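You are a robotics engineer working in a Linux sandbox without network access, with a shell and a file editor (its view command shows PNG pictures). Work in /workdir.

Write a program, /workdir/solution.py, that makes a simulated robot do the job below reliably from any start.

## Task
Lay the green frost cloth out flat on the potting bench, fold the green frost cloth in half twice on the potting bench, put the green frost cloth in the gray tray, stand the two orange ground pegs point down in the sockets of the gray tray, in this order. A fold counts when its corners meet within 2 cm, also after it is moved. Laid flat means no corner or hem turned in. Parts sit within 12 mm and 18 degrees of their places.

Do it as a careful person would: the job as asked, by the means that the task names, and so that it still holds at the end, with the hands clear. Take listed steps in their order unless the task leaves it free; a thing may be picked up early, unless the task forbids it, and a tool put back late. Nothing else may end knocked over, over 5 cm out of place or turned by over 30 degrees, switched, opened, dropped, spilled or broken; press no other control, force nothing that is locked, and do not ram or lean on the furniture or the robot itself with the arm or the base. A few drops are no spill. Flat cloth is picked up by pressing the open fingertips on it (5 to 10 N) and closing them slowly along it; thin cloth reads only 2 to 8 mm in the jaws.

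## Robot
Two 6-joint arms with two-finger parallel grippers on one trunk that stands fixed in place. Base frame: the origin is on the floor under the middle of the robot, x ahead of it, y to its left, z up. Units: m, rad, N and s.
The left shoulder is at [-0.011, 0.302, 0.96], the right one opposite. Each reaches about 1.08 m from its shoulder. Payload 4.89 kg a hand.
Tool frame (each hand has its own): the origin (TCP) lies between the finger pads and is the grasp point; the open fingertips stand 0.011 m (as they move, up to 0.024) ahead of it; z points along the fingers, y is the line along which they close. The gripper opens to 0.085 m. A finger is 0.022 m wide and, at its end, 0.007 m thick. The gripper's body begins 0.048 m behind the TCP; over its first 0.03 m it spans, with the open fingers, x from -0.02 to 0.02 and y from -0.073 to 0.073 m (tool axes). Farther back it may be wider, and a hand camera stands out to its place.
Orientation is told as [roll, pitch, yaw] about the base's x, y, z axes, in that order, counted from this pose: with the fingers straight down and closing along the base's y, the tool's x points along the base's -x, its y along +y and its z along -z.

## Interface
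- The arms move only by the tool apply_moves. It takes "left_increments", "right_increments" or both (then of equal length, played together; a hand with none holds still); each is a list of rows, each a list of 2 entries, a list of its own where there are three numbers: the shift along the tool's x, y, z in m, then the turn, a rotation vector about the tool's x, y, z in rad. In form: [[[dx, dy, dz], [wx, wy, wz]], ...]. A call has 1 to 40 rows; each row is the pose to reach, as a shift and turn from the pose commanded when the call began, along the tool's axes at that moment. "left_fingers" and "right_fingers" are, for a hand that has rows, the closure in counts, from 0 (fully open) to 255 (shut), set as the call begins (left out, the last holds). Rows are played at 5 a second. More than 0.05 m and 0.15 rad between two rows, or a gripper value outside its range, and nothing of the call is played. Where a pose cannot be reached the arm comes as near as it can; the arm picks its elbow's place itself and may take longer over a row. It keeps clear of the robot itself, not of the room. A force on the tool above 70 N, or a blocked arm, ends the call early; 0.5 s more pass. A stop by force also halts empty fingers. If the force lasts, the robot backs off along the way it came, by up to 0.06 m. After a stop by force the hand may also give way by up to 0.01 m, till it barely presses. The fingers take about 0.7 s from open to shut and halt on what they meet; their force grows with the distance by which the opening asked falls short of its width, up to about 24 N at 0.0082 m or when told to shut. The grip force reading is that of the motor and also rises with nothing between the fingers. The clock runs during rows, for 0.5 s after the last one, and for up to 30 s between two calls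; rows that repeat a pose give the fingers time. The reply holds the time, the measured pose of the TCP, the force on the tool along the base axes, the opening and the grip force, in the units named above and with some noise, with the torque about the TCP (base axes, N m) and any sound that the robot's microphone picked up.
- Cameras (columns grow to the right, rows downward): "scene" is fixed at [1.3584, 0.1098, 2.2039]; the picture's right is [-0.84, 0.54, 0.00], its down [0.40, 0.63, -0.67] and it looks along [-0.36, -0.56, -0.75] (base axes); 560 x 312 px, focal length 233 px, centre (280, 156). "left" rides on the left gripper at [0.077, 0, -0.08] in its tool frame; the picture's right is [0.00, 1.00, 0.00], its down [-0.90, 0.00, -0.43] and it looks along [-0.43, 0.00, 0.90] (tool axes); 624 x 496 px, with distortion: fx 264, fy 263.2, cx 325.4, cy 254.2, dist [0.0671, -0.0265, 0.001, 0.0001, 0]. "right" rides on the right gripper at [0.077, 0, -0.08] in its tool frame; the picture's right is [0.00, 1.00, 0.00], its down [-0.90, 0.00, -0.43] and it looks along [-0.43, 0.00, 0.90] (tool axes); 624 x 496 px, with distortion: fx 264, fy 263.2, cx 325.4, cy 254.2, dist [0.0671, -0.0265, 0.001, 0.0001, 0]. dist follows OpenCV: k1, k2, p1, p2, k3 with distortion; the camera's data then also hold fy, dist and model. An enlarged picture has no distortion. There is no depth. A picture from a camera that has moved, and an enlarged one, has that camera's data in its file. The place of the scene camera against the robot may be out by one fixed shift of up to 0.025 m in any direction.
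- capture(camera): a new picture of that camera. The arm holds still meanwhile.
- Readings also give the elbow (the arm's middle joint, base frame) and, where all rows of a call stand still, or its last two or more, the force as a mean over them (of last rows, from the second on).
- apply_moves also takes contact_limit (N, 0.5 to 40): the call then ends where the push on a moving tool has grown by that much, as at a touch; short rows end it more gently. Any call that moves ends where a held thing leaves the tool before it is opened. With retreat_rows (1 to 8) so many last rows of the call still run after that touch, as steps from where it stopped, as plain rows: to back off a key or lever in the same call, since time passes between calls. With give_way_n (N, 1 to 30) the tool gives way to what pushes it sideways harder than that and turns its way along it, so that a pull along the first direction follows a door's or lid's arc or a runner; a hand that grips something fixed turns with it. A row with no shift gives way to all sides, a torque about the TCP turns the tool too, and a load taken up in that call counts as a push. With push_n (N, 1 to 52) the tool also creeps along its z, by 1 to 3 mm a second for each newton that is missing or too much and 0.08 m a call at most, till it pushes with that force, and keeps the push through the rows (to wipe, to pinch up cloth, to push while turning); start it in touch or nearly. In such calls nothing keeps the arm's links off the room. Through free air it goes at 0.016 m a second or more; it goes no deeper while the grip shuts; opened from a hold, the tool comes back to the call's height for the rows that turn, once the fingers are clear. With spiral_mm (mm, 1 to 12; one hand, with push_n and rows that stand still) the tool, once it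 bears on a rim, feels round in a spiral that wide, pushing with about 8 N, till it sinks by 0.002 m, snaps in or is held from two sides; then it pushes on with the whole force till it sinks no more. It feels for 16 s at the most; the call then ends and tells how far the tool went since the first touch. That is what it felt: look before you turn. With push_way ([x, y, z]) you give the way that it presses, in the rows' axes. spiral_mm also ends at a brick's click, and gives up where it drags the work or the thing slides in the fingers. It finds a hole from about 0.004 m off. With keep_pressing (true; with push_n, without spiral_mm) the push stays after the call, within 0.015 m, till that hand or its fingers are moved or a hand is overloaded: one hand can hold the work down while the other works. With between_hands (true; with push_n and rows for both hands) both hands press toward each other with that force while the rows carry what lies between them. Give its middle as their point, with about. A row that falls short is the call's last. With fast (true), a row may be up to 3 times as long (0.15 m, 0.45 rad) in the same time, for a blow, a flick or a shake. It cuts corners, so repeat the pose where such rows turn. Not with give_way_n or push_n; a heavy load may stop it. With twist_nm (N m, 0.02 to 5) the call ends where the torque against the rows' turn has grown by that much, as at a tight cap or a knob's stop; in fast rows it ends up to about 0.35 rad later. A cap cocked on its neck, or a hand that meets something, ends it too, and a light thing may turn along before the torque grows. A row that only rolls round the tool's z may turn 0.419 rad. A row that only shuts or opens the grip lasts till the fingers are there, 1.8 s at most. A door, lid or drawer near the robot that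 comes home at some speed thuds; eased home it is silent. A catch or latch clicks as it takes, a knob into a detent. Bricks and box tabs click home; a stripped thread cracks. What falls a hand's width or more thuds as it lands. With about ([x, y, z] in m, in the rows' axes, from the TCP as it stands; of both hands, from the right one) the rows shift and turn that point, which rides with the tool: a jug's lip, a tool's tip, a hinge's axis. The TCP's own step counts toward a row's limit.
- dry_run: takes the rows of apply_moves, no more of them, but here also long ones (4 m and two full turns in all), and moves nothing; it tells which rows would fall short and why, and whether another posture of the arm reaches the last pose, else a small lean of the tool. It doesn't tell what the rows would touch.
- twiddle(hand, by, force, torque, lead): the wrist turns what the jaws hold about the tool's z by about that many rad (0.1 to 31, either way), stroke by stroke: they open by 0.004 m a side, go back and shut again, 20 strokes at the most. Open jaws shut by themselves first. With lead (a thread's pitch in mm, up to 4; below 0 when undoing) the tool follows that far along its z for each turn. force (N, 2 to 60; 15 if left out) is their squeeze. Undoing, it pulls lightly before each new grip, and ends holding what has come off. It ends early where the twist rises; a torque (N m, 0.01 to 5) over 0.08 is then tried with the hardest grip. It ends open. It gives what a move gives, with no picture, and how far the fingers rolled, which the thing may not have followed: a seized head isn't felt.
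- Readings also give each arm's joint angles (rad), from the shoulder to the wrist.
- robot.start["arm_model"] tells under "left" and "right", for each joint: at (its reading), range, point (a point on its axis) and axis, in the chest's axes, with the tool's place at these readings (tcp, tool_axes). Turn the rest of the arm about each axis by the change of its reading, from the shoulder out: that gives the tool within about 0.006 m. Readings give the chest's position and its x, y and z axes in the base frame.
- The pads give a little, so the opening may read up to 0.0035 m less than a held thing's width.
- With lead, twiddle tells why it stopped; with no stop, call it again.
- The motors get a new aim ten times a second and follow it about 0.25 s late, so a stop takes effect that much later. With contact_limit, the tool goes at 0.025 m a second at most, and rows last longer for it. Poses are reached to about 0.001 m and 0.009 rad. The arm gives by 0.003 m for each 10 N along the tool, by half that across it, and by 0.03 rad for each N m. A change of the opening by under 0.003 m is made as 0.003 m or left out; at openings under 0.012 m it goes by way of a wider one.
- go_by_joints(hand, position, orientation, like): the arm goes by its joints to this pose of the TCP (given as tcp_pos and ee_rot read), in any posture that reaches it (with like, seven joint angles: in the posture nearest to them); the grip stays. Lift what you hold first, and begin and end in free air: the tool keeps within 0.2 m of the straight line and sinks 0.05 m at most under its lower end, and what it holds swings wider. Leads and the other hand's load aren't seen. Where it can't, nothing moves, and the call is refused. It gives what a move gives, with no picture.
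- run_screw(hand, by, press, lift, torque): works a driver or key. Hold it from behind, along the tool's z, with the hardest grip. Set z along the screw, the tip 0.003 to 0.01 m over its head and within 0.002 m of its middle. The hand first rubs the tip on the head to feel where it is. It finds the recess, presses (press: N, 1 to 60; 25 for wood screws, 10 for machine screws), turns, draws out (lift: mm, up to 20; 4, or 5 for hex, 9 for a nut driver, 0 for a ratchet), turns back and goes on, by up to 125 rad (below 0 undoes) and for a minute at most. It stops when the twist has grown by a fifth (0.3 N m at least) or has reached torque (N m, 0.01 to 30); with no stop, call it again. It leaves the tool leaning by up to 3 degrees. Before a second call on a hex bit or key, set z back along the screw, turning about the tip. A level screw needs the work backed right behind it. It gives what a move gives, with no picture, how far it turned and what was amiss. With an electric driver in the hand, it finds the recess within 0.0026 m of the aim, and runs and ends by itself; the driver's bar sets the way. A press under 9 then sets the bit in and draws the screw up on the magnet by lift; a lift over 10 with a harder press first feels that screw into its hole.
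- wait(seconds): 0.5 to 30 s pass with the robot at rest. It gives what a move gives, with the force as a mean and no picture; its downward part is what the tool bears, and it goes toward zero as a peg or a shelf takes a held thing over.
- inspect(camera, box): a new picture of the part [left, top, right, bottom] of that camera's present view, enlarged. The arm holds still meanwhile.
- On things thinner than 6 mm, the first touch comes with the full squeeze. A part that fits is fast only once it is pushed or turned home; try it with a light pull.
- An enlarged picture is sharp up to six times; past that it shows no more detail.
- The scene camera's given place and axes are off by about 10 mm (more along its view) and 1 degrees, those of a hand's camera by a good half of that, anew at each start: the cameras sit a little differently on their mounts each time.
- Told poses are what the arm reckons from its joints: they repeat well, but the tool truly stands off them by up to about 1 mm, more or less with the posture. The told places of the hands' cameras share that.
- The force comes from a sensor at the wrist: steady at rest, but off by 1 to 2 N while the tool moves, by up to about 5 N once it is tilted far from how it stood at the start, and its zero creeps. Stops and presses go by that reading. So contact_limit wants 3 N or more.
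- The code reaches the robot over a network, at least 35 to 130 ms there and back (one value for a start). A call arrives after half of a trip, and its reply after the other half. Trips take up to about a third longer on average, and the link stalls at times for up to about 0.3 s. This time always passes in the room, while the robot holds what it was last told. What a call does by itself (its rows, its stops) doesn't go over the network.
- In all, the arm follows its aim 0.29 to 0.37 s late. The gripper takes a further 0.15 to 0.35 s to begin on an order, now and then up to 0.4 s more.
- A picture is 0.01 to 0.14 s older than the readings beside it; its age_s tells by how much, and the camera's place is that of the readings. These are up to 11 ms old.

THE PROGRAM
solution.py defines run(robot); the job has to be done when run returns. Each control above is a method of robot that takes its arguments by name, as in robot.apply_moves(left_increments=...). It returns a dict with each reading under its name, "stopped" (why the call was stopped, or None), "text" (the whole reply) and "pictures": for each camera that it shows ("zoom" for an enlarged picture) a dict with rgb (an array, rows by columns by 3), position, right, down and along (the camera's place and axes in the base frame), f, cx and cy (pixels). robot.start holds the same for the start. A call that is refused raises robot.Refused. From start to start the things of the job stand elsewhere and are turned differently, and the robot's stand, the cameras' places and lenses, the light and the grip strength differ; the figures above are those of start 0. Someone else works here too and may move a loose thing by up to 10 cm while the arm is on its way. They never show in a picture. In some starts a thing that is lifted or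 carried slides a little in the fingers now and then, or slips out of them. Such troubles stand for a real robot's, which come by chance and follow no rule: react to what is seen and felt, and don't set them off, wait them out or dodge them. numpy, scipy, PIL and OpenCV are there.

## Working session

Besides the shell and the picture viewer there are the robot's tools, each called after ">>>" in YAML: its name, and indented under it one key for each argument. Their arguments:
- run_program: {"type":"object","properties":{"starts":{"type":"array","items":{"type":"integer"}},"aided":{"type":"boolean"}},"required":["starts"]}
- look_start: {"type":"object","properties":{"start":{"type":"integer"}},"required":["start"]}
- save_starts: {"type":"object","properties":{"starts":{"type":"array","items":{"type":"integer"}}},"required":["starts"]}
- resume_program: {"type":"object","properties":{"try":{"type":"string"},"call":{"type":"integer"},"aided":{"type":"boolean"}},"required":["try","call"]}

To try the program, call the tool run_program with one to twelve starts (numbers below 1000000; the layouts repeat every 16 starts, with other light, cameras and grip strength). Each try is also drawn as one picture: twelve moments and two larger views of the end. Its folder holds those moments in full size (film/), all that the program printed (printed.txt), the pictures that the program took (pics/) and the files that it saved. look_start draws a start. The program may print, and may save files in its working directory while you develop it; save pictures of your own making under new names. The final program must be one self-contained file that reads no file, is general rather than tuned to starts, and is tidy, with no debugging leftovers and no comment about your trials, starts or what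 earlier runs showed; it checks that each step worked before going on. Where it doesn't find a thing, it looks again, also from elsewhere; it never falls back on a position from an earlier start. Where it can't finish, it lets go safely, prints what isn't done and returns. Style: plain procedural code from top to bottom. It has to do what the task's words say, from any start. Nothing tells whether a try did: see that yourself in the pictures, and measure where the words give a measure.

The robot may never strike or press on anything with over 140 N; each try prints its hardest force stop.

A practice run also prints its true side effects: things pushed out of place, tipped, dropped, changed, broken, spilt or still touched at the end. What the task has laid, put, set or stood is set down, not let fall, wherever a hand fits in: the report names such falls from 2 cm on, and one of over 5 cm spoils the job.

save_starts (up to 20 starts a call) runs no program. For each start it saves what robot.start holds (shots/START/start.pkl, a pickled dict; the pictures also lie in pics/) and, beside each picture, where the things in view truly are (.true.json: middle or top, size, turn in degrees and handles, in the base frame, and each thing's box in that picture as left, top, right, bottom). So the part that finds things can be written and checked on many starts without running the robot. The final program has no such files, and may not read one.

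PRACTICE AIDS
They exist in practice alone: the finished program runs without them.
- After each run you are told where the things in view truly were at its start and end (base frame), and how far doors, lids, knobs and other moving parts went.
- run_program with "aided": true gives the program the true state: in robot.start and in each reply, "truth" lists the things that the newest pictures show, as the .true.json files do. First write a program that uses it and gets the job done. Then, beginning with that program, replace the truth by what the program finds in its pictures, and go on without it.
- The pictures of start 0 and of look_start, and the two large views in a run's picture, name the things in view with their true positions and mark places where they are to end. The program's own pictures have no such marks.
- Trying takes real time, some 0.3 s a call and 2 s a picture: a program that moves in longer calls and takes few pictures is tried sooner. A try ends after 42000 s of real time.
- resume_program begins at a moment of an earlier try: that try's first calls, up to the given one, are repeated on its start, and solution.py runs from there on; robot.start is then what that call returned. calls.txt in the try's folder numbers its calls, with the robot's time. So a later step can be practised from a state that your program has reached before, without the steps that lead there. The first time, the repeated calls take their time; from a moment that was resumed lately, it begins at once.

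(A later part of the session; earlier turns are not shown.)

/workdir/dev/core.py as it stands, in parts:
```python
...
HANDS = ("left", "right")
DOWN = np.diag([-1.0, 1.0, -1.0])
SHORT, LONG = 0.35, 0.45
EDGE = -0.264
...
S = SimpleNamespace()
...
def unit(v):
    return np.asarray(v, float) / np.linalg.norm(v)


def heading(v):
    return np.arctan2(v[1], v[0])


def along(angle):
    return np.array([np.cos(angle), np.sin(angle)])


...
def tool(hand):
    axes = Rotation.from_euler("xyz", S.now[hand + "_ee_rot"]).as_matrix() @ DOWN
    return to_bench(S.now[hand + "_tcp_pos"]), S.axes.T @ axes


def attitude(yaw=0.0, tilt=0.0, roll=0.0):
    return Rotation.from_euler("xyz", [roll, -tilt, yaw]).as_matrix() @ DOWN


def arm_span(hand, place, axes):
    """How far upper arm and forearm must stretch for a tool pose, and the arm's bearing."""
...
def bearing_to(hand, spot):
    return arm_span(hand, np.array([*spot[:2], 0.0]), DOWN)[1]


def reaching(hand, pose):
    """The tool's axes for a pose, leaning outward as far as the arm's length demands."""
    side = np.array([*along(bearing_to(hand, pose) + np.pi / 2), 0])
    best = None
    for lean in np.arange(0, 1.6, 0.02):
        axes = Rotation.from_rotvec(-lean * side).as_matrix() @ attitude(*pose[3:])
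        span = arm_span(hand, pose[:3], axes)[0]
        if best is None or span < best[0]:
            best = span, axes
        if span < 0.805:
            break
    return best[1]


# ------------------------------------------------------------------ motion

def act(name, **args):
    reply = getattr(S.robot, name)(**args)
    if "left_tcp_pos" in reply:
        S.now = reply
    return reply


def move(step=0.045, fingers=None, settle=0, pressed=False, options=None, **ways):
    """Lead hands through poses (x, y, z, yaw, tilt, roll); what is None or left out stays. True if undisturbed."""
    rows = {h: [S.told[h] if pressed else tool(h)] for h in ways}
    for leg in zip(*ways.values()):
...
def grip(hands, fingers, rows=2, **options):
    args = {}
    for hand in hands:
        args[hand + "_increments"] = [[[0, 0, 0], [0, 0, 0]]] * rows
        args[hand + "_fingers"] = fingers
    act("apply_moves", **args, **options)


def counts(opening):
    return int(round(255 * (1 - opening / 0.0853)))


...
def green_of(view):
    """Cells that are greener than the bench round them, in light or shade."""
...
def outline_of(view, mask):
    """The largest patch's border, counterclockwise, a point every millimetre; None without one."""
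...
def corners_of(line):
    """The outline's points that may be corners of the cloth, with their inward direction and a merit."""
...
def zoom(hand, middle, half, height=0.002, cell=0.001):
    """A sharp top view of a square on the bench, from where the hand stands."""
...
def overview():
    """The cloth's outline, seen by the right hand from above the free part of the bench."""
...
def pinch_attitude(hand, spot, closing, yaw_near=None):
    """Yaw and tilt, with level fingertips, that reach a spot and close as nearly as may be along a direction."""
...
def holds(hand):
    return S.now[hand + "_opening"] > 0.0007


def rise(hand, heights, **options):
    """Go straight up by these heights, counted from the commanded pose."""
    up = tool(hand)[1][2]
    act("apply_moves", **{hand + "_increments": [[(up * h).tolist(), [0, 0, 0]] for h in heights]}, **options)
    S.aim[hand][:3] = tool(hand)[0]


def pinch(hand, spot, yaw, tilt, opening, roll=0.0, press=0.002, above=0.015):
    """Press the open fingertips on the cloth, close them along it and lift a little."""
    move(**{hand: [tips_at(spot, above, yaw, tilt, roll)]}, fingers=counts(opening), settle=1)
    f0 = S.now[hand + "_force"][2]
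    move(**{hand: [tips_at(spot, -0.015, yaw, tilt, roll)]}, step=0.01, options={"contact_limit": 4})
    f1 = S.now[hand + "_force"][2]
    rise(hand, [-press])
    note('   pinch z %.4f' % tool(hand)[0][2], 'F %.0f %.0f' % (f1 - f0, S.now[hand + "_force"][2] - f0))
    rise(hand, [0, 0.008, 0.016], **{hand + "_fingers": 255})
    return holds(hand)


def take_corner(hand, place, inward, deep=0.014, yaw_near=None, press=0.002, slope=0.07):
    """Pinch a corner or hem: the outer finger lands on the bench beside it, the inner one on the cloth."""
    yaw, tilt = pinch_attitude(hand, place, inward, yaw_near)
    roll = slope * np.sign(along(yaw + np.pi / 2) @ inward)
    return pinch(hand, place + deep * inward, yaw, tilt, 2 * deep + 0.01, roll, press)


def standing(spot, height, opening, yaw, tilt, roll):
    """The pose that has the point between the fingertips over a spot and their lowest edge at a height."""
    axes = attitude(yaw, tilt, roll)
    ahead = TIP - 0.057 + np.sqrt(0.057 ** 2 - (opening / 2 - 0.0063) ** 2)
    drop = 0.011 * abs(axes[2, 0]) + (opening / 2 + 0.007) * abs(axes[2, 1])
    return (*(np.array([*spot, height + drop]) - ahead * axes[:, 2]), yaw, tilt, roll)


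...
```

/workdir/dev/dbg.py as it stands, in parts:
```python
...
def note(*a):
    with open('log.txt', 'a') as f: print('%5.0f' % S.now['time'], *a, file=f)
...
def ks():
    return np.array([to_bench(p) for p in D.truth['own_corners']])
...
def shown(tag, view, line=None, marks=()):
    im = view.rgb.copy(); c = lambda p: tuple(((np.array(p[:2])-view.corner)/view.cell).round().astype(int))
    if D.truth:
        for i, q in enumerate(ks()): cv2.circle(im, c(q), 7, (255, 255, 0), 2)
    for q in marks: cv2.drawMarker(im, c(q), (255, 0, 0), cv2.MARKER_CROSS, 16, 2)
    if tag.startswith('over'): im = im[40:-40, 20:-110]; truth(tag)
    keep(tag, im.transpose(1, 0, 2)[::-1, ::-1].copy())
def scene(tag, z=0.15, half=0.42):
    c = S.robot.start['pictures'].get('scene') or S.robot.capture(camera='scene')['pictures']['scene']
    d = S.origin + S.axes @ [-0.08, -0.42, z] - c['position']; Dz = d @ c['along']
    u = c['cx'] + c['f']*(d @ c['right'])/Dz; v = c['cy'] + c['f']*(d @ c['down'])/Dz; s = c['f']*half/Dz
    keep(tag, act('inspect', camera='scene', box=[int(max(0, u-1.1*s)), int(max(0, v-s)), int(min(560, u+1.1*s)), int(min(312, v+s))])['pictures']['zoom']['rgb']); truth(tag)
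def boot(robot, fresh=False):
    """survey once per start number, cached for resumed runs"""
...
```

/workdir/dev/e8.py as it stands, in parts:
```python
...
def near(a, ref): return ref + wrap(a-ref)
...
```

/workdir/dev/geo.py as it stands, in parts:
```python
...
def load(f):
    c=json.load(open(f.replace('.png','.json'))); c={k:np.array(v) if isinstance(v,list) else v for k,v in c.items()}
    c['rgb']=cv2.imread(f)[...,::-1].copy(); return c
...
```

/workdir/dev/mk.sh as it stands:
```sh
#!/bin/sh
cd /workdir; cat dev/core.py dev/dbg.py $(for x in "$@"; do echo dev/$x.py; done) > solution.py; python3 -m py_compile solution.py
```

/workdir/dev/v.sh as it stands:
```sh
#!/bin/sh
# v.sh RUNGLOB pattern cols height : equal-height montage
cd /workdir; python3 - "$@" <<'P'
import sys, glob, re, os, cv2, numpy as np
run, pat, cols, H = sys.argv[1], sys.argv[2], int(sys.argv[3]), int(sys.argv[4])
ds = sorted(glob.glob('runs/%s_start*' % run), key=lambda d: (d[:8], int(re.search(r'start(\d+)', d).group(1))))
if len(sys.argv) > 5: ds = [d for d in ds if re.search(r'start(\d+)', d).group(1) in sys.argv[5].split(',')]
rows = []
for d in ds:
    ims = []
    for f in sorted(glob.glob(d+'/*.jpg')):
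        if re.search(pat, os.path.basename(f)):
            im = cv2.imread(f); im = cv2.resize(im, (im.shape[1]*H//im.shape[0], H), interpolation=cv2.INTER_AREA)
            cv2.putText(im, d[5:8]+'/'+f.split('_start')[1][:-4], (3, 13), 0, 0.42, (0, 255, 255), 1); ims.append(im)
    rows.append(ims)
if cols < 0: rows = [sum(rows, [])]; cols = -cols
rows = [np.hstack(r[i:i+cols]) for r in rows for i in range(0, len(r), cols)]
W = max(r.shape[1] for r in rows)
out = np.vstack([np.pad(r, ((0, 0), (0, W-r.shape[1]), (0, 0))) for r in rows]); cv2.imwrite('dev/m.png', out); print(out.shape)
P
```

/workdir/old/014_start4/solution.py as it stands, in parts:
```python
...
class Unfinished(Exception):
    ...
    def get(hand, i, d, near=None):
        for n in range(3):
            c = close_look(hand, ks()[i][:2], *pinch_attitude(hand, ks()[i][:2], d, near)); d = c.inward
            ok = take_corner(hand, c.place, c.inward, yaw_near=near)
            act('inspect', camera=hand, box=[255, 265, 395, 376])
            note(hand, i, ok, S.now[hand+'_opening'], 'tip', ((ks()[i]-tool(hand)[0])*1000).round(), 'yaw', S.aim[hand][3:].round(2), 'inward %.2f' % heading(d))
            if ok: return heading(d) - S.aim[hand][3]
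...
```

View /workdir/dev/m.png

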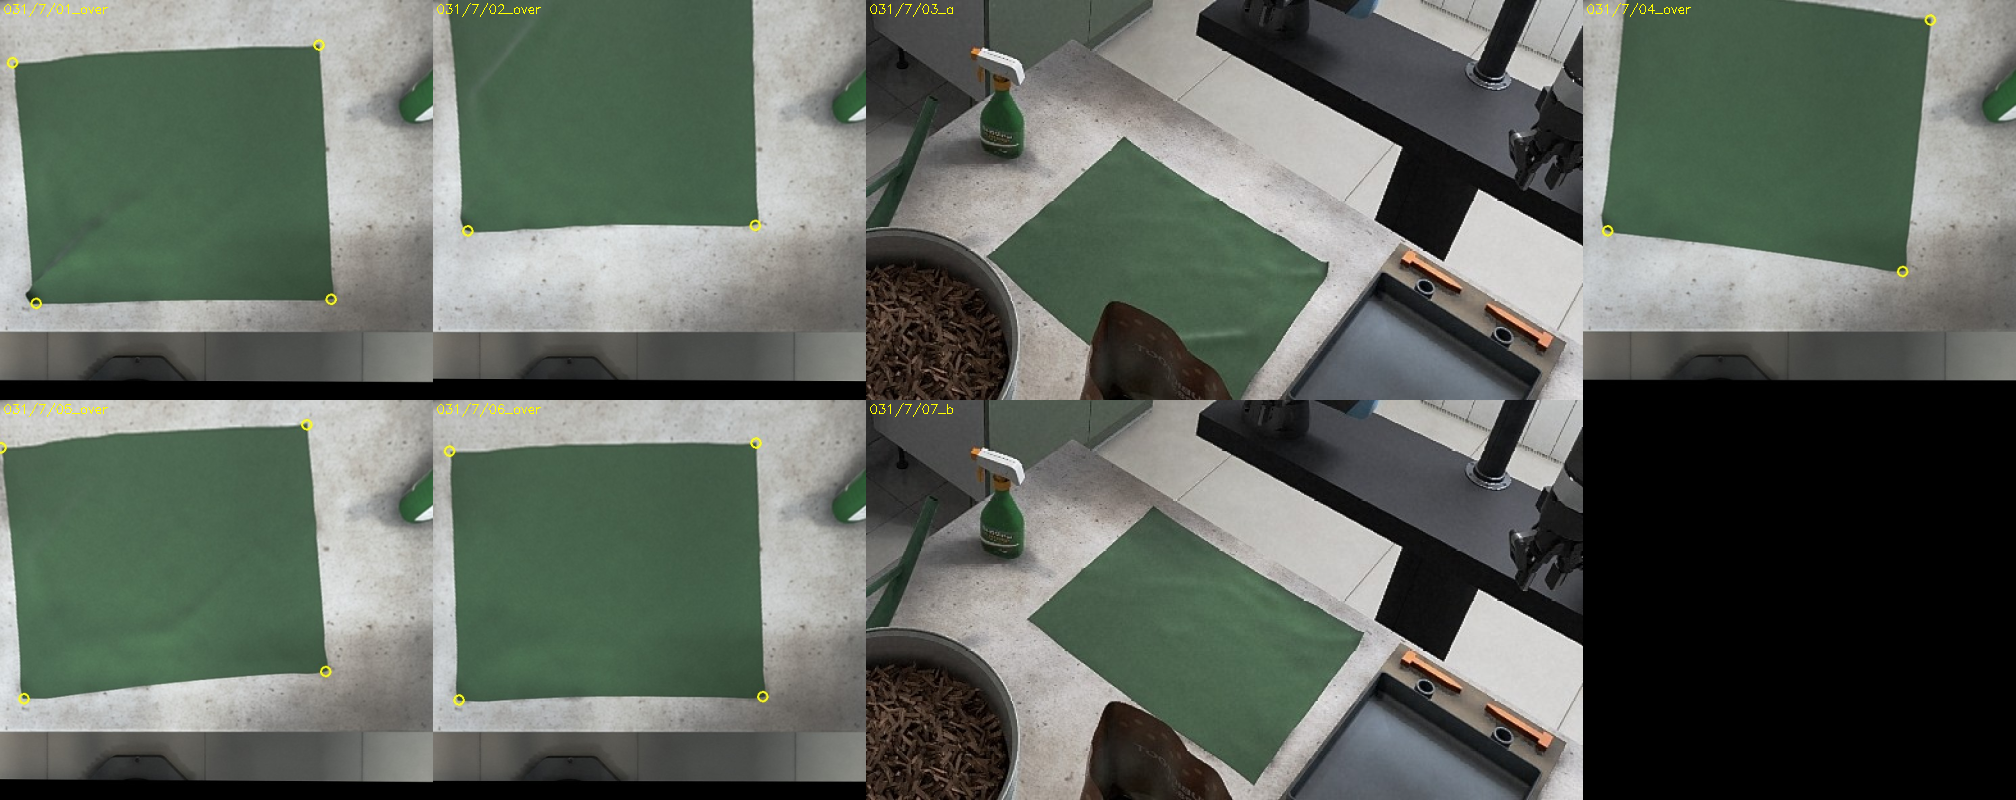

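```bash
cd /workdir
python3 - <<'E'
s = open('dev/core.py').read()
s = s.replace("SHORT, LONG = 0.35, 0.45", "SHORT, LONG = 0.37, 0.45")
old = s[s.index("def reaching(hand, pose):"):s.index("# ------------------------------------------------------------------ motion")]
new = '''def reaching(hand, pose):
    """The tool's axes for a pose, leaning outward or inward as far as the arm's length demands."""
    side = np.array([*along(bearing_to(hand, pose) + np.pi / 2), 0])
    upright, best = attitude(*pose[3:]), None
    outward = arm_span(hand, pose[:3], upright)[0] > 0.5
    for lean in np.arange(0, 1.6, 0.02) if outward else np.arange(0, -0.9, -0.02):
        axes = Rotation.from_rotvec(-lean * side).as_matrix() @ upright
        span = arm_span(hand, pose[:3], axes)[0]
        excess = span - 0.805 if outward else 0.24 - span
        if best is None or excess < best[0]:
            best = excess, axes
        if excess < 0:
            break
    return best[1]


def farthest(hand, y, z):
    """How far over the bench a hand gets along a line."""
    for x in np.arange(0.2, EDGE, -0.01):
        pose = np.array([x, y, z, 0, 0, 0])
        if arm_span(hand, pose[:3], reaching(hand, pose))[0] < 0.806:
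            break
    return x


'''
s = s.replace(old, new)
s = s.replace('return S.now[hand + "_opening"] > 0.0007', 'return S.now[hand + "_opening"] > 0.001')
s = s.replace("""    note('   pinch z %.4f' % tool(hand)[0][2], 'F %.0f %.0f' % (f1 - f0, S.now[hand + "_force"][2] - f0))
    rise(hand, [0, 0.008, 0.016], **{hand + "_fingers": 255})
""", """    f2, z = S.now[hand + "_force"][2], tool(hand)[0][2]
    rise(hand, [0, 0.008, 0.016], **{hand + "_fingers": 255})
    note('   pinch', hand, 'z %.4f' % z, 'F %.0f %.0f' % (f1 - f0, f2 - f0), S.now[hand + "_opening"], near(hand))
""")
open('dev/core.py', 'w').write(s)
s = open('dev/dbg.py').read()
s += '''def near(hand):
    if not D.truth: return ''
    K = np.linalg.norm(ks() - tool(hand)[0], axis=1); return 'k%d %.0f' % (K.argmin(), K.min()*1000)
'''
open('dev/dbg.py', 'w').write(s)
E
cat > dev/flat.py <<'E'


# ------------------------------------------------------------- laying flat

ANCHOR = np.array([-0.235, -0.185])
DRAG = unit([0.61, -0.79])
PARKED = (-0.25, 0.16, 0.3, 0.0, 0.0, 0.0)


def turned(hand, yaw, period=np.pi):
    """The yaw nearest to the hand's own that differs from a given one by whole periods, within the wrist's range."""
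    options = yaw + period * np.arange(-3, 4)
    options = options[np.abs(options - bearing_to(hand, S.aim[hand])) < 2.7]
    return options[np.argmin(np.abs(options - S.aim[hand][3]))]


def hover(hand, spot, yaw, tilt, half=0.07):
    """The cloth's outline round a spot, from close above it."""
    move(**{hand: [(None, None, max(S.aim[hand][2], 0.12)), (*(np.array([*spot, 0.0]) - 0.125 * attitude(yaw, tilt)[:, 2]), yaw, tilt, 0.0)]},
         fingers=0, settle=1)
    view = zoom(hand, spot, half, cell=0.0005)
    line = outline_of(view, green_of(view))
    shown('close', view, line)
    return line


def corner_again(hand, corner, yaw_near=None):
    """A corner as it shows from close by; None if it is no longer there."""
    stance = pinch_attitude(hand, corner.place, corner.inward, yaw_near)
    line = hover(hand, corner.place, *stance) if stance else None
    near_by = [c for c in (corners_of(line) if line is not None else [])
               if np.linalg.norm(c.place - corner.place) < 0.035 and c.inward @ corner.inward > 0.5]
    return max(near_by, key=lambda c: c.merit, default=None)


def pick_corner(hand, corner, yaw_near=None):
    """Look at a corner from close by and pinch it, a little deeper if the first pinch is empty."""
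    for deep in (0.014, 0.02):
        corner = corner_again(hand, corner, yaw_near)
        if corner is None:
            return False
        if take_corner(hand, corner.place, corner.inward, deep, yaw_near):
            return True
    return False


def slide(hand, start, end, closing, opening=0.0, press=0.001):
    """Press the fingertips on the cloth and draw its top layer along."""
    yaw, tilt = pinch_attitude(hand, max(start, end, key=lambda p: np.linalg.norm(p - S.shoulder[hand][:2])), closing, S.aim[hand][3])
    move(**{hand: [(None, None, max(S.aim[hand][2], 0.1))] + [standing(start, z, opening, yaw, tilt, 0.0) for z in (0.07, 0.015)]},
         fingers=counts(opening))
    move(**{hand: [standing(start, -press, opening, yaw, tilt, 0.0)]}, step=0.012, options={"contact_limit": 5})
    height = S.aim[hand][2]
    move(**{hand: [(*standing(end, 0, opening, yaw, tilt, 0.0)[:2], height)]}, step=0.02, pressed=True)
    move(**{hand: [(None, None, 0.1)]})


def let_go(*hands):
    grip(hands, 0, rows=3)
    move(**{h: [(None, None, S.aim[h][2] + 0.1)] for h in hands})


def trail_out():
    """Hang the cloth from the right hand and trail it over the bench, its lowest corner near the left hand."""
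    yaw = turned("right", heading(DRAG) + np.pi / 2)
    x, y = S.aim["right"][:2]
    move(right=[(x, y, 0.3, None, 0, 0), (ANCHOR[0] + 0.06, -0.3, 0.61, yaw)])
    move(right=[(*ANCHOR, 0.61)], step=0.025, settle=3)
    move(right=[(*(ANCHOR + 0.5 * DRAG), 0.17)], step=0.035)
    return holds("right")


def tail_of(line):
    """The corner that trails last."""
    corners = [c for c in (corners_of(line) if line is not None else []) if c.inward @ DRAG > 0]
    return min(corners, key=lambda c: c.place @ DRAG, default=None)


def stretch(least):
    """Draw the hands apart until the cloth between them is taut, and tell their distance."""
    way = unit(S.aim["right"][:2] - S.aim["left"][:2])
    move(right=[(*(S.aim["left"][:2] + (least + 0.1) * way),)], step=0.005, options={"contact_limit": 3})
    span = np.linalg.norm(tool("left")[0] - tool("right")[0])
    note('span %.3f' % span, S.now['left_opening'], S.now['right_opening'], np.round(S.now['right_force'], 1))
    move(right=[(*(S.aim["left"][:2] + (span - 0.012) * way),)])
    return span


def lay(depth):
    """Lower the hanging cloth while drawing it toward the robot."""
    start = S.aim["left"][0]
    end = max(start - depth - 0.02, -0.3)
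    ways = {}
    for hand in HANDS:
        x = S.aim[hand][0]
        ways[hand] = [(x - 0.02, None, depth + 0.005), (end, None, max(0.045, depth - (start - end) + 0.06)), (end, None, 0.045)]
    move(**ways, step=0.035, settle=1)


def raise_both(span, height, yaws):
    x = min(0.09, farthest("left", -0.2, height))
    low = {h: S.aim[h][:2] + 0.04 * unit(S.aim[o][:2] - S.aim[h][:2]) for h, o in (HANDS, HANDS[::-1])}
    move(left=[(*low["left"], 0.2, None, 0, 0), (x, -0.2, height, yaws[0])],
         right=[(*low["right"], 0.22, None, 0, 0), (min(x, 0.02) if span > 0.5 else x, -0.2 - span, height, yaws[1])], settle=1)


def top_tip(line):
    """Of the two tips of a cloth doubled along its diagonal, the one that belongs to the upper layer."""
    tips = [c for c in corners_of(line) if c.inward[0] < -0.5 and c.place[0] > S.aim["left"][0] + 0.12]
    tips = sorted(tips, key=lambda c: -c.merit - 30 * c.place[0])[:2]
    note('tips', [(c.place.round(3), round(c.merit, 1)) for c in tips])
    if len(tips) < 2:
        return tips[0] if tips else None
    middle = (tips[0].place + tips[1].place) / 2 - [np.abs(tips[0].place - tips[1].place)[1] / 2 + 0.03, 0]
    slide("right", middle, middle + [0.03, 0], np.array([0.0, 1.0]))
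    after = corners_of(overview())
    moved = [min(after, key=lambda c: np.linalg.norm(c.place - tip.place - [0.015, 0])) for tip in tips]
    note('moved', [(a.place - b.place).round(3) for a, b in zip(moved, tips)])
    return moved[int(np.argmax([a.place[0] - b.place[0] for a, b in zip(moved, tips)]))]


def hold_diagonal():
    """Get two opposite corners into the two hands."""
    tried, tail = [], None
    for _ in range(6):
        if tail is None:
            corners = [c for c in corners_of(overview()) if c.place[0] > EDGE + 0.01]
            tail = max(corners, key=lambda c: c.merit - 3 * sum(np.linalg.norm(c.place - p) < 0.02 for p in tried))
            note('corner', tail.place.round(3), 'merit %.1f' % tail.merit)
        tried.append(tail.place)
        corner, tail = tail, None
        if not pick_corner("right", corner) or not trail_out():
            continue
        spot = ANCHOR + 0.08 * DRAG
        tail = tail_of(hover("left", spot, *pinch_attitude("left", ANCHOR + 0.04 * DRAG, DRAG, 0.0), half=0.12))
        note('tail', tail and ((tail.place - ANCHOR) @ DRAG, round(tail.merit, 1)), near('right'))
        scene('kite', 0.1, 0.4)
        if tail and (tail.place - ANCHOR) @ DRAG < 0.11 and pick_corner("left", tail, 0.0):
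            return True
        move(left=[(None, None, 0.2), PARKED], right=[(*(ANCHOR + 0.55 * DRAG), 0.06), ()])
        let_go("right")
    return False


def spread():
    move(left=[PARKED], fingers=0)
    if not hold_diagonal():
        return False
    raise_both(0.5, 0.36, (0.0, S.aim["right"][3] - heading(DRAG) - np.pi / 2))
    stretch(0.5)
    scene('diag', 0.2, 0.42)
    lay(0.28)
    let_go("right")
    tip = top_tip(overview())
    if tip is None or not pick_corner("right", tip, np.pi / 2):
        return False
    span = np.linalg.norm((S.aim["left"] - S.aim["right"])[:2])
    depth = LONG if span < 0.385 else SHORT
    raise_both(span - 0.04, depth + 0.05, (-np.pi / 2, np.pi / 2))
    stretch(span - 0.04)
    scene('sheet', 0.25, 0.42)
    lay(depth - 0.02)
    scene('laid', 0.05, 0.42)
    if S.aim['left'][0] > EDGE - 0.02:
        let_go(*HANDS)
    else:
        let_go('right')
    overview()
E
cat > dev/x10.py <<'E'
def run(robot):
    boot(robot, True); spread()
E
dev/mk.sh flat x10; python3 - <<'E'
import json,glob
for f in sorted(glob.glob('/workdir/shots/*/pics/*scene*.true.json'))[:3]:
    t=json.load(open(f)); t=t if isinstance(t,list) else t.get('things',t)
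    print([x for x in t if 'cloth' in x['name']])
E
```

```text
[{'name': 'green frost cloth', 'centre': [0.709, -0.462, 0.825], 'corners': [[0.822, -0.528, 0.829], [0.64, -0.33, 0.81], [0.603, -0.456, 0.816], [0.76, -0.623, 0.819]], 'top_z': 0.891, 'own_corners': [[0.666, -0.348, 0.801], [0.603, -0.456, 0.816], [0.807, -0.57, 0.801], [0.782, -0.418, 0.804]], 'lies_open': 0.2, 'box': [293, 183, 335, 207]}]
[{'name': 'green frost cloth', 'centre': [0.34, -0.665, 0.82], 'corners': [[0.405, -0.8, 0.801], [0.411, -0.538, 0.805], [0.279, -0.554, 0.814], [0.222, -0.771, 0.818]], 'top_z': 0.873, 'own_corners': [[0.395, -0.575, 0.801], [0.279, -0.554, 0.814], [0.28, -0.793, 0.806], [0.451, -0.769, 0.801]], 'lies_open': 0.28, 'box': [322, 192, 378, 228]}]
[{'name': 'green frost cloth', 'centre': [0.573, -0.053, 0.821], 'corners': [[0.657, -0.173, 0.828], [0.526, 0.1, 0.816], [0.452, -0.025, 0.818], [0.541, -0.217, 0.802]], 'top_z': 0.877, 'own_corners': [[0.549, 0.065, 0.801], [0.452, -0.025, 0.818], [0.618, -0.193, 0.809], [0.622, -0.045, 0.819]], 'lies_open': 0.26, 'box': [377, 172, 426, 200]}]
```

>>> run_program:
  starts: [1,2,3,5,8,11]
  aided: true

```text
start 1: the program ran to its end; ended at 137 s after 74 calls; force stops 0; side effects: none; picture: runs/032_start1/film.png
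truly, at the start (base frame, m): green frost cloth middle [0.34, -0.665, 0.82], its own corners [[0.395, -0.575, 0.801], [0.279, -0.554, 0.814], [0.28, -0.793, 0.806], [0.451, -0.769, 0.801]], 28% lying open; potting bench top [1.04, -0.459, 0.8], turned -135.0 degrees; gray tray top [0.752, -0.399, 0.817], turned -135.0 degrees; orange ground peg middle [0.64, -0.19, 0.82], turned 135.0 degrees; orange ground peg middle [0.544, -0.286, 0.82], turned -45.0 degrees
truly, at the end (base frame, m): green frost cloth middle [0.354, -0.43, 0.697], its own corners [[0.208, -0.528, 0.495], [0.403, -0.282, 0.5], [0.528, -0.436, 0.804], [0.31, -0.64, 0.811]], 33% lying open; potting bench top [1.04, -0.459, 0.8], turned -135.0 degrees; gray tray top [0.752, -0.399, 0.817], turned -135.0 degrees; orange ground peg middle [0.64, -0.19, 0.82], turned 135.0 degrees; orange ground peg middle [0.544, -0.286, 0.82], turned -45.0 degrees
truly, parts that move: small spray bottle trigger turns from 0 (shut) to 20 (open) degrees: -0 at the start, -0 to -0 on the way, -0 at the end

start 2: the program ran to its end; ended at 168 s after 120 calls; force stops 0; side effects: none; picture: runs/032_start2/film.png
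truly, at the start (base frame, m): green frost cloth middle [0.59, -0.19, 0.827], its own corners [[0.567, -0.079, 0.801], [0.491, -0.189, 0.806], [0.673, -0.289, 0.801], [0.718, -0.173, 0.801]], 21% lying open; potting bench top [1.01, 0.41, 0.8], turned -90.0 degrees; gray tray top [0.764, 0.25, 0.817], turned -90.0 degrees; orange ground peg middle [0.537, 0.318, 0.82], turned 180.0 degrees; orange ground peg middle [0.537, 0.182, 0.82], turned 0.0 degrees; frost kit board middle [0.712, 0.25, 0.806], turned -90.0 degrees; gray tray middle [0.751, 0.25, 0.838], turned -90.0 degrees
truly, at the end (base frame, m): green frost cloth middle [0.703, -0.154, 0.811], its own corners [[0.663, -0.091, 0.81], [0.584, 0.101, 0.802], [0.718, -0.232, 0.801], [0.878, -0.37, 0.801]], 58% lying open; potting bench top [1.01, 0.41, 0.8], turned -90.0 degrees; gray tray top [0.764, 0.25, 0.817], turned -90.0 degrees; orange ground peg middle [0.537, 0.318, 0.82], turned -180.0 degrees; orange ground peg middle [0.537, 0.182, 0.82], turned 0.0 degrees; frost kit board middle [0.712, 0.25, 0.806], turned -90.0 degrees; gray tray middle [0.751, 0.25, 0.838], turned -90.0 degrees; potting scoop middle [0.749, 0.57, 0.821], turned -102.0 degrees
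truly, parts that move: small spray bottle trigger turns from 0 (shut) to 20 (open) degrees: -0 at the start, -0 to -0 on the way, -0 at the end

start 3: the program ran to its end; ended at 186 s after 104 calls; force stops 0; side effects: none; picture: runs/032_start3/film.png
truly, at the start (base frame, m): green frost cloth middle [0.739, -0.207, 0.825], its own corners [[0.725, -0.098, 0.801], [0.624, -0.178, 0.813], [0.799, -0.301, 0.801], [0.792, -0.153, 0.851]], 21% lying open; potting bench top [1.06, 0.36, 0.8], turned -90.0 degrees; gray tray top [0.814, 0.2, 0.817], turned -90.0 degrees; orange ground peg middle [0.587, 0.268, 0.82], turned 180.0 degrees; orange ground peg middle [0.587, 0.132, 0.82], turned 0.0 degrees; frost kit board middle [0.762, 0.2, 0.806], turned -90.0 degrees; gray tray middle [0.801, 0.2, 0.838], turned -90.0 degrees; small spray bottle middle [0.87, -0.585, 0.912], turned 110.0 degrees
truly, at the end (base frame, m): green frost cloth middle [0.699, -0.231, 0.801], its own corners [[0.506, -0.007, 0.812], [0.869, -0.001, 0.801], [0.893, -0.454, 0.806], [0.518, -0.453, 0.802]], 99% lying open; potting bench top [1.06, 0.36, 0.8], turned -90.0 degrees; gray tray top [0.814, 0.2, 0.817], turned -90.0 degrees; orange ground peg middle [0.587, 0.268, 0.82], turned 180.0 degrees; orange ground peg middle [0.587, 0.132, 0.82], turned 0.0 degrees; frost kit board middle [0.762, 0.2, 0.806], turned -90.0 degrees; gray tray middle [0.801, 0.2, 0.838], turned -90.0 degrees
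truly, parts that move: small spray bottle trigger turns from 0 (shut) to 20 (open) degrees: -0 at the start, -0 to -0 on the way, -0 at the end

start 5: the program ran to its end; ended at 195 s after 104 calls; force stops 0; side effects: frost cloth is still touched; picture: runs/032_start5/film.png
truly, at the start (base frame, m): green frost cloth middle [0.781, -0.205, 0.826], its own corners [[0.776, -0.092, 0.801], [0.669, -0.17, 0.813], [0.824, -0.338, 0.801], [0.79, -0.154, 0.869]], 18% lying open; potting bench top [1.16, 0.36, 0.8], turned -90.0 degrees; gray tray top [0.914, 0.2, 0.817], turned -90.0 degrees; orange ground peg middle [0.687, 0.268, 0.82], turned 180.0 degrees; orange ground peg middle [0.687, 0.132, 0.82], turned 0.0 degrees; frost kit board middle [0.862, 0.2, 0.806], turned -90.0 degrees
truly, at the end (base frame, m): green frost cloth middle [0.779, -0.181, 0.803], its own corners [[0.624, -0.339, 0.796], [0.614, 0.0, 0.828], [0.937, -0.017, 0.801], [0.978, -0.37, 0.812]], 78% lying open; potting bench top [1.16, 0.36, 0.8], turned -90.0 degrees; gray tray top [0.914, 0.2, 0.817], turned -90.0 degrees; orange ground peg middle [0.687, 0.268, 0.82], turned 180.0 degrees; orange ground peg middle [0.687, 0.132, 0.82], turned 0.0 degrees; frost kit board middle [0.862, 0.2, 0.806], turned -90.0 degrees; gray tray middle [0.901, 0.2, 0.838], turned -90.0 degrees
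truly, parts that move: small spray bottle trigger turns from 0 (shut) to 20 (open) degrees: -0 at the start, -0 to -0 on the way, -0 at the end

start 8: the program ran to its end; ended at 84 s after 54 calls; force stops 2, the hardest at 88 N; side effects: frost cloth is still touched; picture: runs/032_start8/film.png
truly, at the start (base frame, m): green frost cloth middle [0.63, -0.073, 0.824], its own corners [[0.604, 0.037, 0.801], [0.529, -0.065, 0.811], [0.716, -0.177, 0.801], [0.753, -0.036, 0.801]], 22% lying open; potting bench top [0.96, 0.46, 0.8], turned -90.0 degrees; gray tray top [0.714, 0.3, 0.817], turned -90.0 degrees; orange ground peg middle [0.487, 0.368, 0.82], turned 180.0 degrees; orange ground peg middle [0.487, 0.232, 0.82], turned 0.0 degrees; frost kit board middle [0.662, 0.3, 0.806], turned -90.0 degrees; gray tray middle [0.701, 0.3, 0.838], turned -90.0 degrees
truly, at the end (base frame, m): green frost cloth middle [0.703, -0.111, 0.833], its own corners [[0.711, -0.13, 0.801], [0.7, 0.122, 0.966], [0.787, -0.218, 0.801], [0.687, -0.366, 0.812]], 42% lying open; potting bench top [0.96, 0.46, 0.8], turned -90.0 degrees; gray tray top [0.714, 0.3, 0.817], turned -90.0 degrees; orange ground peg middle [0.487, 0.368, 0.82], turned 180.0 degrees; orange ground peg middle [0.487, 0.232, 0.82], turned 0.0 degrees; gray tray middle [0.701, 0.3, 0.838], turned -90.0 degrees; frost kit board middle [0.662, 0.3, 0.806], turned -90.0 degrees; mycorrhizae pouch middle [0.959, 0.378, 0.854], turned -121.0 degrees; pouch top middle [1.019, 0.342, 0.927]; worm castings sack middle [1.143, 0.229, 0.905], turned -125.0 degrees
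truly, parts that move: small spray bottle trigger turns from 0 (shut) to 20 (open) degrees: -0 at the start, -0 to -0 on the way, -0 at the end

start 11: the program ran to its end; ended at 211 s after 113 calls; force stops 0; side effects: frost cloth is still touched; picture: runs/032_start11/film.png
truly, at the start (base frame, m): green frost cloth middle [0.374, -0.087, 0.828], its own corners [[0.309, 0.017, 0.801], [0.263, -0.108, 0.814], [0.476, -0.192, 0.801], [0.367, -0.023, 0.859]], 17% lying open; potting bench top [0.76, 0.46, 0.8], turned -90.0 degrees; gray tray top [0.514, 0.3, 0.817], turned -90.0 degrees; orange ground peg middle [0.287, 0.368, 0.82], turned 180.0 degrees; orange ground peg middle [0.287, 0.232, 0.82], turned 0.0 degrees; pouch top middle [0.819, 0.343, 0.927]; gray tray middle [0.501, 0.3, 0.838], turned -90.0 degrees; small spray bottle middle [0.57, -0.485, 0.912], turned 110.0 degrees; mycorrhizae pouch middle [0.759, 0.378, 0.854], turned -121.0 degrees; frost kit board middle [0.462, 0.3, 0.806], turned -90.0 degrees; ball of twine middle [0.612, 0.514, 0.835], turned -90.0 degrees; potting scoop middle [0.5, 0.57, 0.821], turned -80.0 degrees
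truly, at the end (base frame, m): green frost cloth middle [0.339, -0.047, 0.803], its own corners [[0.187, -0.279, 0.771], [0.529, -0.228, 0.801], [0.429, 0.046, 0.801], [0.223, 0.073, 0.809]], 71% lying open; potting bench top [0.76, 0.46, 0.8], turned -90.0 degrees; gray tray top [0.514, 0.3, 0.817], turned -90.0 degrees; orange ground peg middle [0.287, 0.368, 0.82], turned 180.0 degrees; orange ground peg middle [0.287, 0.232, 0.82], turned 0.0 degrees; frost kit board middle [0.462, 0.3, 0.806], turned -90.0 degrees; gray tray middle [0.501, 0.3, 0.838], turned -90.0 degrees; small spray bottle middle [0.57, -0.485, 0.912], turned 110.0 degrees
truly, parts that move: small spray bottle trigger turns from 0 (shut) to 20 (open) degrees: -0 at the start, -0 to -0 on the way, -0 at the end
```

```bash
cd /workdir; for s in 1 2 3 5 8 11; do echo == $s; grep -v -E "fix|frame" runs/032_start$s/log.txt | cut -c1-170; done; dev/v.sh 032 'over|kite|diag|sheet' 9 220
```

```text
== 1
   33 over open 0.28 [[-129,-378,0],[-226,-444,13],[-57,-613,5],[48,-476,0]]
   33 corner [ 0.047 -0.477] merit 1.0
   43    pinch right z 0.0229 F 1 4 0.0021 k3 24
   59 tail (np.float64(-0.017465021771280485), np.float64(-1.0)) k3 24
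   59 kite open 0.36 [[-96,-351,0],[-257,-191,0],[-104,-529,0],[71,-583,148]]
   68    pinch left z 0.0235 F 2 4 0.0027 k1 26
   78 span 0.566 0.0027 0.0021 [ 2.2  2.1 -0.6]
   79 diag open 0.25 [[-16,-387,127],[-35,-203,372],[-56,-536,75],[-63,-755,335]]
   94 over open 0.45 [[-101,-381,3],[-278,-202,25],[-126,-530,0],[-287,-663,-65]]
   94 tips [(array([-0.125, -0.53 ]), np.float64(1.1)), (array([-0.1  , -0.383]), np.float64(0.1))]
  104 over open 0.47 [[-85,-372,3],[-278,-202,26],[-123,-532,0],[-284,-650,-85]]
  104 moved [array([ 0.004, -0.003]), array([0.017, 0.01 ])]
  114    pinch right z 0.0229 F 2 5 0.0017 k0 19
  125 span 0.278 0.0027 0.0017 [ 1.4  1.  -0.3]
  126 sheet open 0.1 [[-90,-465,481],[-77,-228,500],[-2,-271,72],[-89,-460,40]]
  129   SHORT {'left': (array([-0.28, -0.2 ,  0.3 ]), array([-0.3, None, 0.045], dtype=object)), 'right': (array([-0.27, -0.47,  0.31]), array([-0.3, None, 0.045], dtype=
  129 laid open 0.39 [[-268,-467,287],[-277,-225,280],[-74,-150,0],[-101,-472,11]]
  137 over open 0.33 [[-295,-476,-306],[-329,-164,-301],[-132,-185,3],[-143,-484,10]]
== 2
   30 over open 0.21 [[-198,-330,1],[-275,-439,6],[-93,-540,1],[-48,-425,1]]
   30 corner [-0.05  -0.426] merit -0.2
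   39    pinch right z 0.0235 F 1 5 0.0019 k3 24
   54 tail (np.float64(-0.020475835260054503), np.float64(-2.3)) k3 23
   54 kite open 0.53 [[-108,-347,3],[-194,-137,9],[-57,-470,1],[60,-584,146]]
   62    pinch left z 0.0375 F 1 4 0.0 k1 45
   68    pinch left z 0.0363 F 1 4 0.0 k1 45
   86    pinch right z 0.0365 F 0 4 0.0 k1 50
   93    pinch right z 0.0354 F 2 4 0.0 k1 51
   96 over open 0.58 [[-102,-342,10],[-180,-150,2],[-48,-484,1],[111,-623,1]]
   96 corner [-0.18 -0.15] merit -0.1
  105    pinch right z 0.0365 F 1 4 0.0 k1 50
  112    pinch right z 0.0354 F 1 6 0.0 k1 50
  115 over open 0.58 [[-102,-342,10],[-180,-150,2],[-48,-484,1],[111,-623,1]]
  115 corner [-0.18 -0.15] merit -0.2
  124    pinch right z 0.0365 F 1 4 0.0 k1 50
  130    pinch right z 0.0352 F -1 4 0.0 k1 50
  134 over open 0.58 [[-102,-342,10],[-180,-150,2],[-48,-484,1],[111,-623,1]]
  134 corner [-0.18 -0.15] merit -0.2
  143    pinch right z 0.0365 F 0 3 0.0 k1 50
  149    pinch right z 0.0353 F 1 4 0.0 k1 51
  153 over open 0.58 [[-102,-342,10],[-180,-150,2],[-48,-484,1],[111,-623,1]]
  153 corner [-0.179 -0.15 ] merit 0.3
  161    pinch right z 0.0367 F 1 5 0.0 k1 50
  168    pinch right z 0.0352 F 1 4 0.0 k1 50
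== 3
   30 over open 0.21 [[-88,-298,1],[-190,-378,12],[-15,-501,1],[-21,-353,50]]
   30 corner [-0.069 -0.581] merit -0.6
   40    pinch right z 0.0236 F 1 6 0.0019 k2 86
   55 tail (np.float64(0.12294630421738444), np.float64(-0.3)) k2 117
   55 kite open 0.28 [[-116,-263,3],[-125,-269,6],[93,-592,56],[-3,-506,1]]
   71    pinch right z 0.0237 F 1 5 0.0026 k1 45
   85 tail (np.float64(0.13667260824923544), np.float64(-2.6)) k0 59
   85 kite open 0.31 [[37,-577,126],[-80,-491,6],[-173,-307,12],[-50,-269,1]]
  101    pinch right z 0.0238 F 1 4 0.0016 k2 16
  115 tail (np.float64(-0.013525708557715151), np.float64(0.6)) k2 16
  115 kite open 0.3 [[-221,-158,5],[-123,-371,1],[62,-589,158],[-64,-350,3]]
  123    pinch left z 0.0240 F 1 4 0.0016 k0 22
  132 span 0.596 0.0016 0.0016 [ 0.5  1.8 -0.9]
  133 diag open 0.15 [[101,-206,339],[87,-442,81],[83,-786,345],[111,-557,62]]
  144 over open 0.52 [[-210,-201,23],[7,-435,1],[-259,-769,8],[29,-539,1]]
  144 tips [(array([ 0.029, -0.54 ]), np.float64(0.6)), (array([ 0.008, -0.437]), np.float64(-2.1))]
  153 over open 0.54 [[-210,-201,22],[13,-431,1],[-251,-768,3],[45,-539,1]]
  153 moved [array([0.016, 0.   ]), array([0.006, 0.003])]
  163    pinch right z 0.0237 F 0 3 0.0016 k3 17
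  174 span 0.455 0.0016 0.0016 [-0.2  2.  -1.9]
  174 sheet open 0.1 [[102,-204,403],[124,-225,41],[102,-669,39],[95,-643,403]]
  179 laid open 0.95 [[-280,-199,24],[56,-201,1],[78,-655,6],[-280,-640,27]]
  186 over open 0.99 [[-307,-206,12],[56,-201,1],[78,-655,6],[-297,-652,2]]
== 5
   33 over open 0.18 [[-137,-293,1],[-245,-370,13],[-90,-539,1],[-124,-355,69]]
   33 corner [-0.165 -0.563] merit 0.2
   43    pinch right z 0.0245 F 1 3 0.0024 k2 66
   59 tail (np.float64(0.13408296617854976), np.float64(-0.8)) k2 84
   59 kite open 0.32 [[-170,-320,12],[-222,-388,1],[123,-562,106],[72,-492,1]]
   76    pinch right z 0.0241 F 2 4 0.0028 k0 88
   91 tail (np.float64(0.18862595263441898), np.float64(-1.6)) k0 141
   91 kite open 0.26 [[7,-616,50],[15,-628,1],[-105,-328,1],[-106,-323,3]]
  108    pinch right z 0.0243 F 1 4 0.002 k3 24
  123 tail (np.float64(0.0826859556955546), np.float64(-0.2)) k3 25
  123 kite open 0.36 [[-151,-278,3],[-119,-202,1],[-5,-362,20],[73,-583,146]]
  131    pinch left z 0.0242 F 1 3 0.0016 k1 18
  140 span 0.579 0.0016 0.002 [ 2.1  2.2 -0.6]
  140 diag open 0.18 [[124,-446,65],[105,-206,349],[62,-552,128],[104,-771,339]]
  152 over open 0.41 [[20,-440,1],[-211,-200,28],[-138,-534,1],[-190,-737,13]]
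  152 tips [(array([ 0.02 , -0.441]), np.float64(0.6))]
  163   STOP stopped in row 3 (right hand): the held thing left the tool; the commanded pose is now the measured one
  163    pinch right z 0.0239 F -0 3 0.0 k0 38
  170    pinch right z 0.0227 F 1 4 0.002 k0 23
  180 span 0.331 0.0012 0.0016 [ 2.1  2.3 -0.9]
  182 sheet open 0.11 [[87,-520,484],[86,-206,495],[39,-215,71],[85,-563,76]]
  187 laid open 0.78 [[-301,-519,24],[-299,-200,28],[24,-218,1],[65,-571,10]]
  195 over open 0.78 [[-290,-539,-4],[-299,-200,28],[24,-218,1],[63,-572,12]]
== 8
   31 over open 0.22 [[-110,-264,1],[-186,-365,11],[0,-479,1],[38,-338,1]]
   31 corner [ 0.036 -0.34 ] merit 0.0
   41    pinch right z 0.0240 F 0 3 0.0019 k3 25
   55 tail (np.float64(0.08440940593878475), np.float64(0.5)) k3 24
   55 kite open 0.39 [[-219,-331,10],[-152,-229,1],[-81,-360,2],[69,-580,146]]
   64    pinch left z 0.0243 F 1 5 0.0019 k1 25
   71 span 0.573 0.0019 0.0019 [-0.1  2.2  0.7]
   72 diag open 0.35 [[49,-429,85],[93,-200,335],[137,-532,88],[88,-760,336]]
   74   STOP stopped in row 9 (right hand): the force on the tool passed its limit at 88 N (the readings are from after the
   80 over open 0.41 [[-4,-432,1],[-20,-199,183],[71,-522,1],[-31,-668,12]]
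   80 tips [(array([ 0.119, -0.111]), np.float64(-1.4))]
   84   STOP stopped in row 12 (right hand): the force on the tool passed its limit at 77 N (the readings are from after th
== 11
   32 over open 0.17 [[-206,-282,-1],[-252,-407,12],[-39,-492,-1],[-148,-323,57]]
   32 corner [-0.102 -0.532] merit 0.5
   43    pinch right z 0.0224 F 2 6 0.0019 k2 61
   57 tail (np.float64(0.1297199732276646), np.float64(-2.5)) k2 81
   57 kite open 0.3 [[-135,-276,-1],[-232,-350,2],[112,-553,105],[-36,-426,27]]
   74    pinch right z 0.0226 F 1 6 0.0019 k1 25
   89 tail (np.float64(0.117555933358616), np.float64(-3.2)) k1 24
   89 kite open 0.27 [[-48,-447,-1],[71,-580,145],[-163,-371,-1],[-134,-341,2]]
  106    pinch right z 0.0224 F 0 5 0.0019 k3 47
  120 tail (np.float64(0.21808120411270968), np.float64(-2.3)) k3 150
  120 kite open 0.3 [[-68,-470,15],[-102,-371,-1],[-158,-399,1],[62,-569,21]]
  138    pinch right z 0.0222 F 1 5 0.0022 k1 38
  152 tail (np.float64(0.04922565338388988), np.float64(-1.6)) k1 38
  152 kite open 0.36 [[45,-392,1],[86,-564,141],[-123,-406,0],[-193,-219,1]]
  162    pinch left z 0.0224 F 2 5 0.003 k3 45
  168 span 0.527 0.003 0.0022 [-0.4  3.2 -0.5]
  169 diag open 0.19 [[110,-512,73],[115,-707,333],[69,-366,149],[116,-194,319]]
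  181 over open 0.56 [[51,-477,-1],[-236,-662,17],[-60,-361,0],[-187,-184,13]]
  181 tips [(array([ 0.052, -0.475]), np.float64(0.8))]
  191    pinch right z 0.0224 F 2 5 0.0015 k0 22
  200 span 0.405 0.0022 0.0015 [ 0.1  1.3 -0.2]
  201 sheet open 0.11 [[90,-593,478],[74,-525,130],[79,-266,180],[97,-225,460]]
  206 laid open 0.71 [[-312,-592,25],[14,-527,-1],[-86,-254,-1],[-290,-227,10]]
  210   SHORT {'right': (array([-0.3 , -0.59,  0.11]), array([None, None, np.float64(0.14500000000000002)], dtype=object))} ["right hand out of reach, approached as far a
  211   SHORT {'right': (array([-0.3 , -0.59,  0.11]), array([ 0.04198388, -0.4514    ,  0.39938392,  0.        , -0.32960329,  0.        ]))} ["right hand out of reach, 
  211 over open 0.71 [[-328,-578,-31],[14,-528,-1],[-86,-254,-1],[-291,-226,7]]
(1320, 3078, 3)
```

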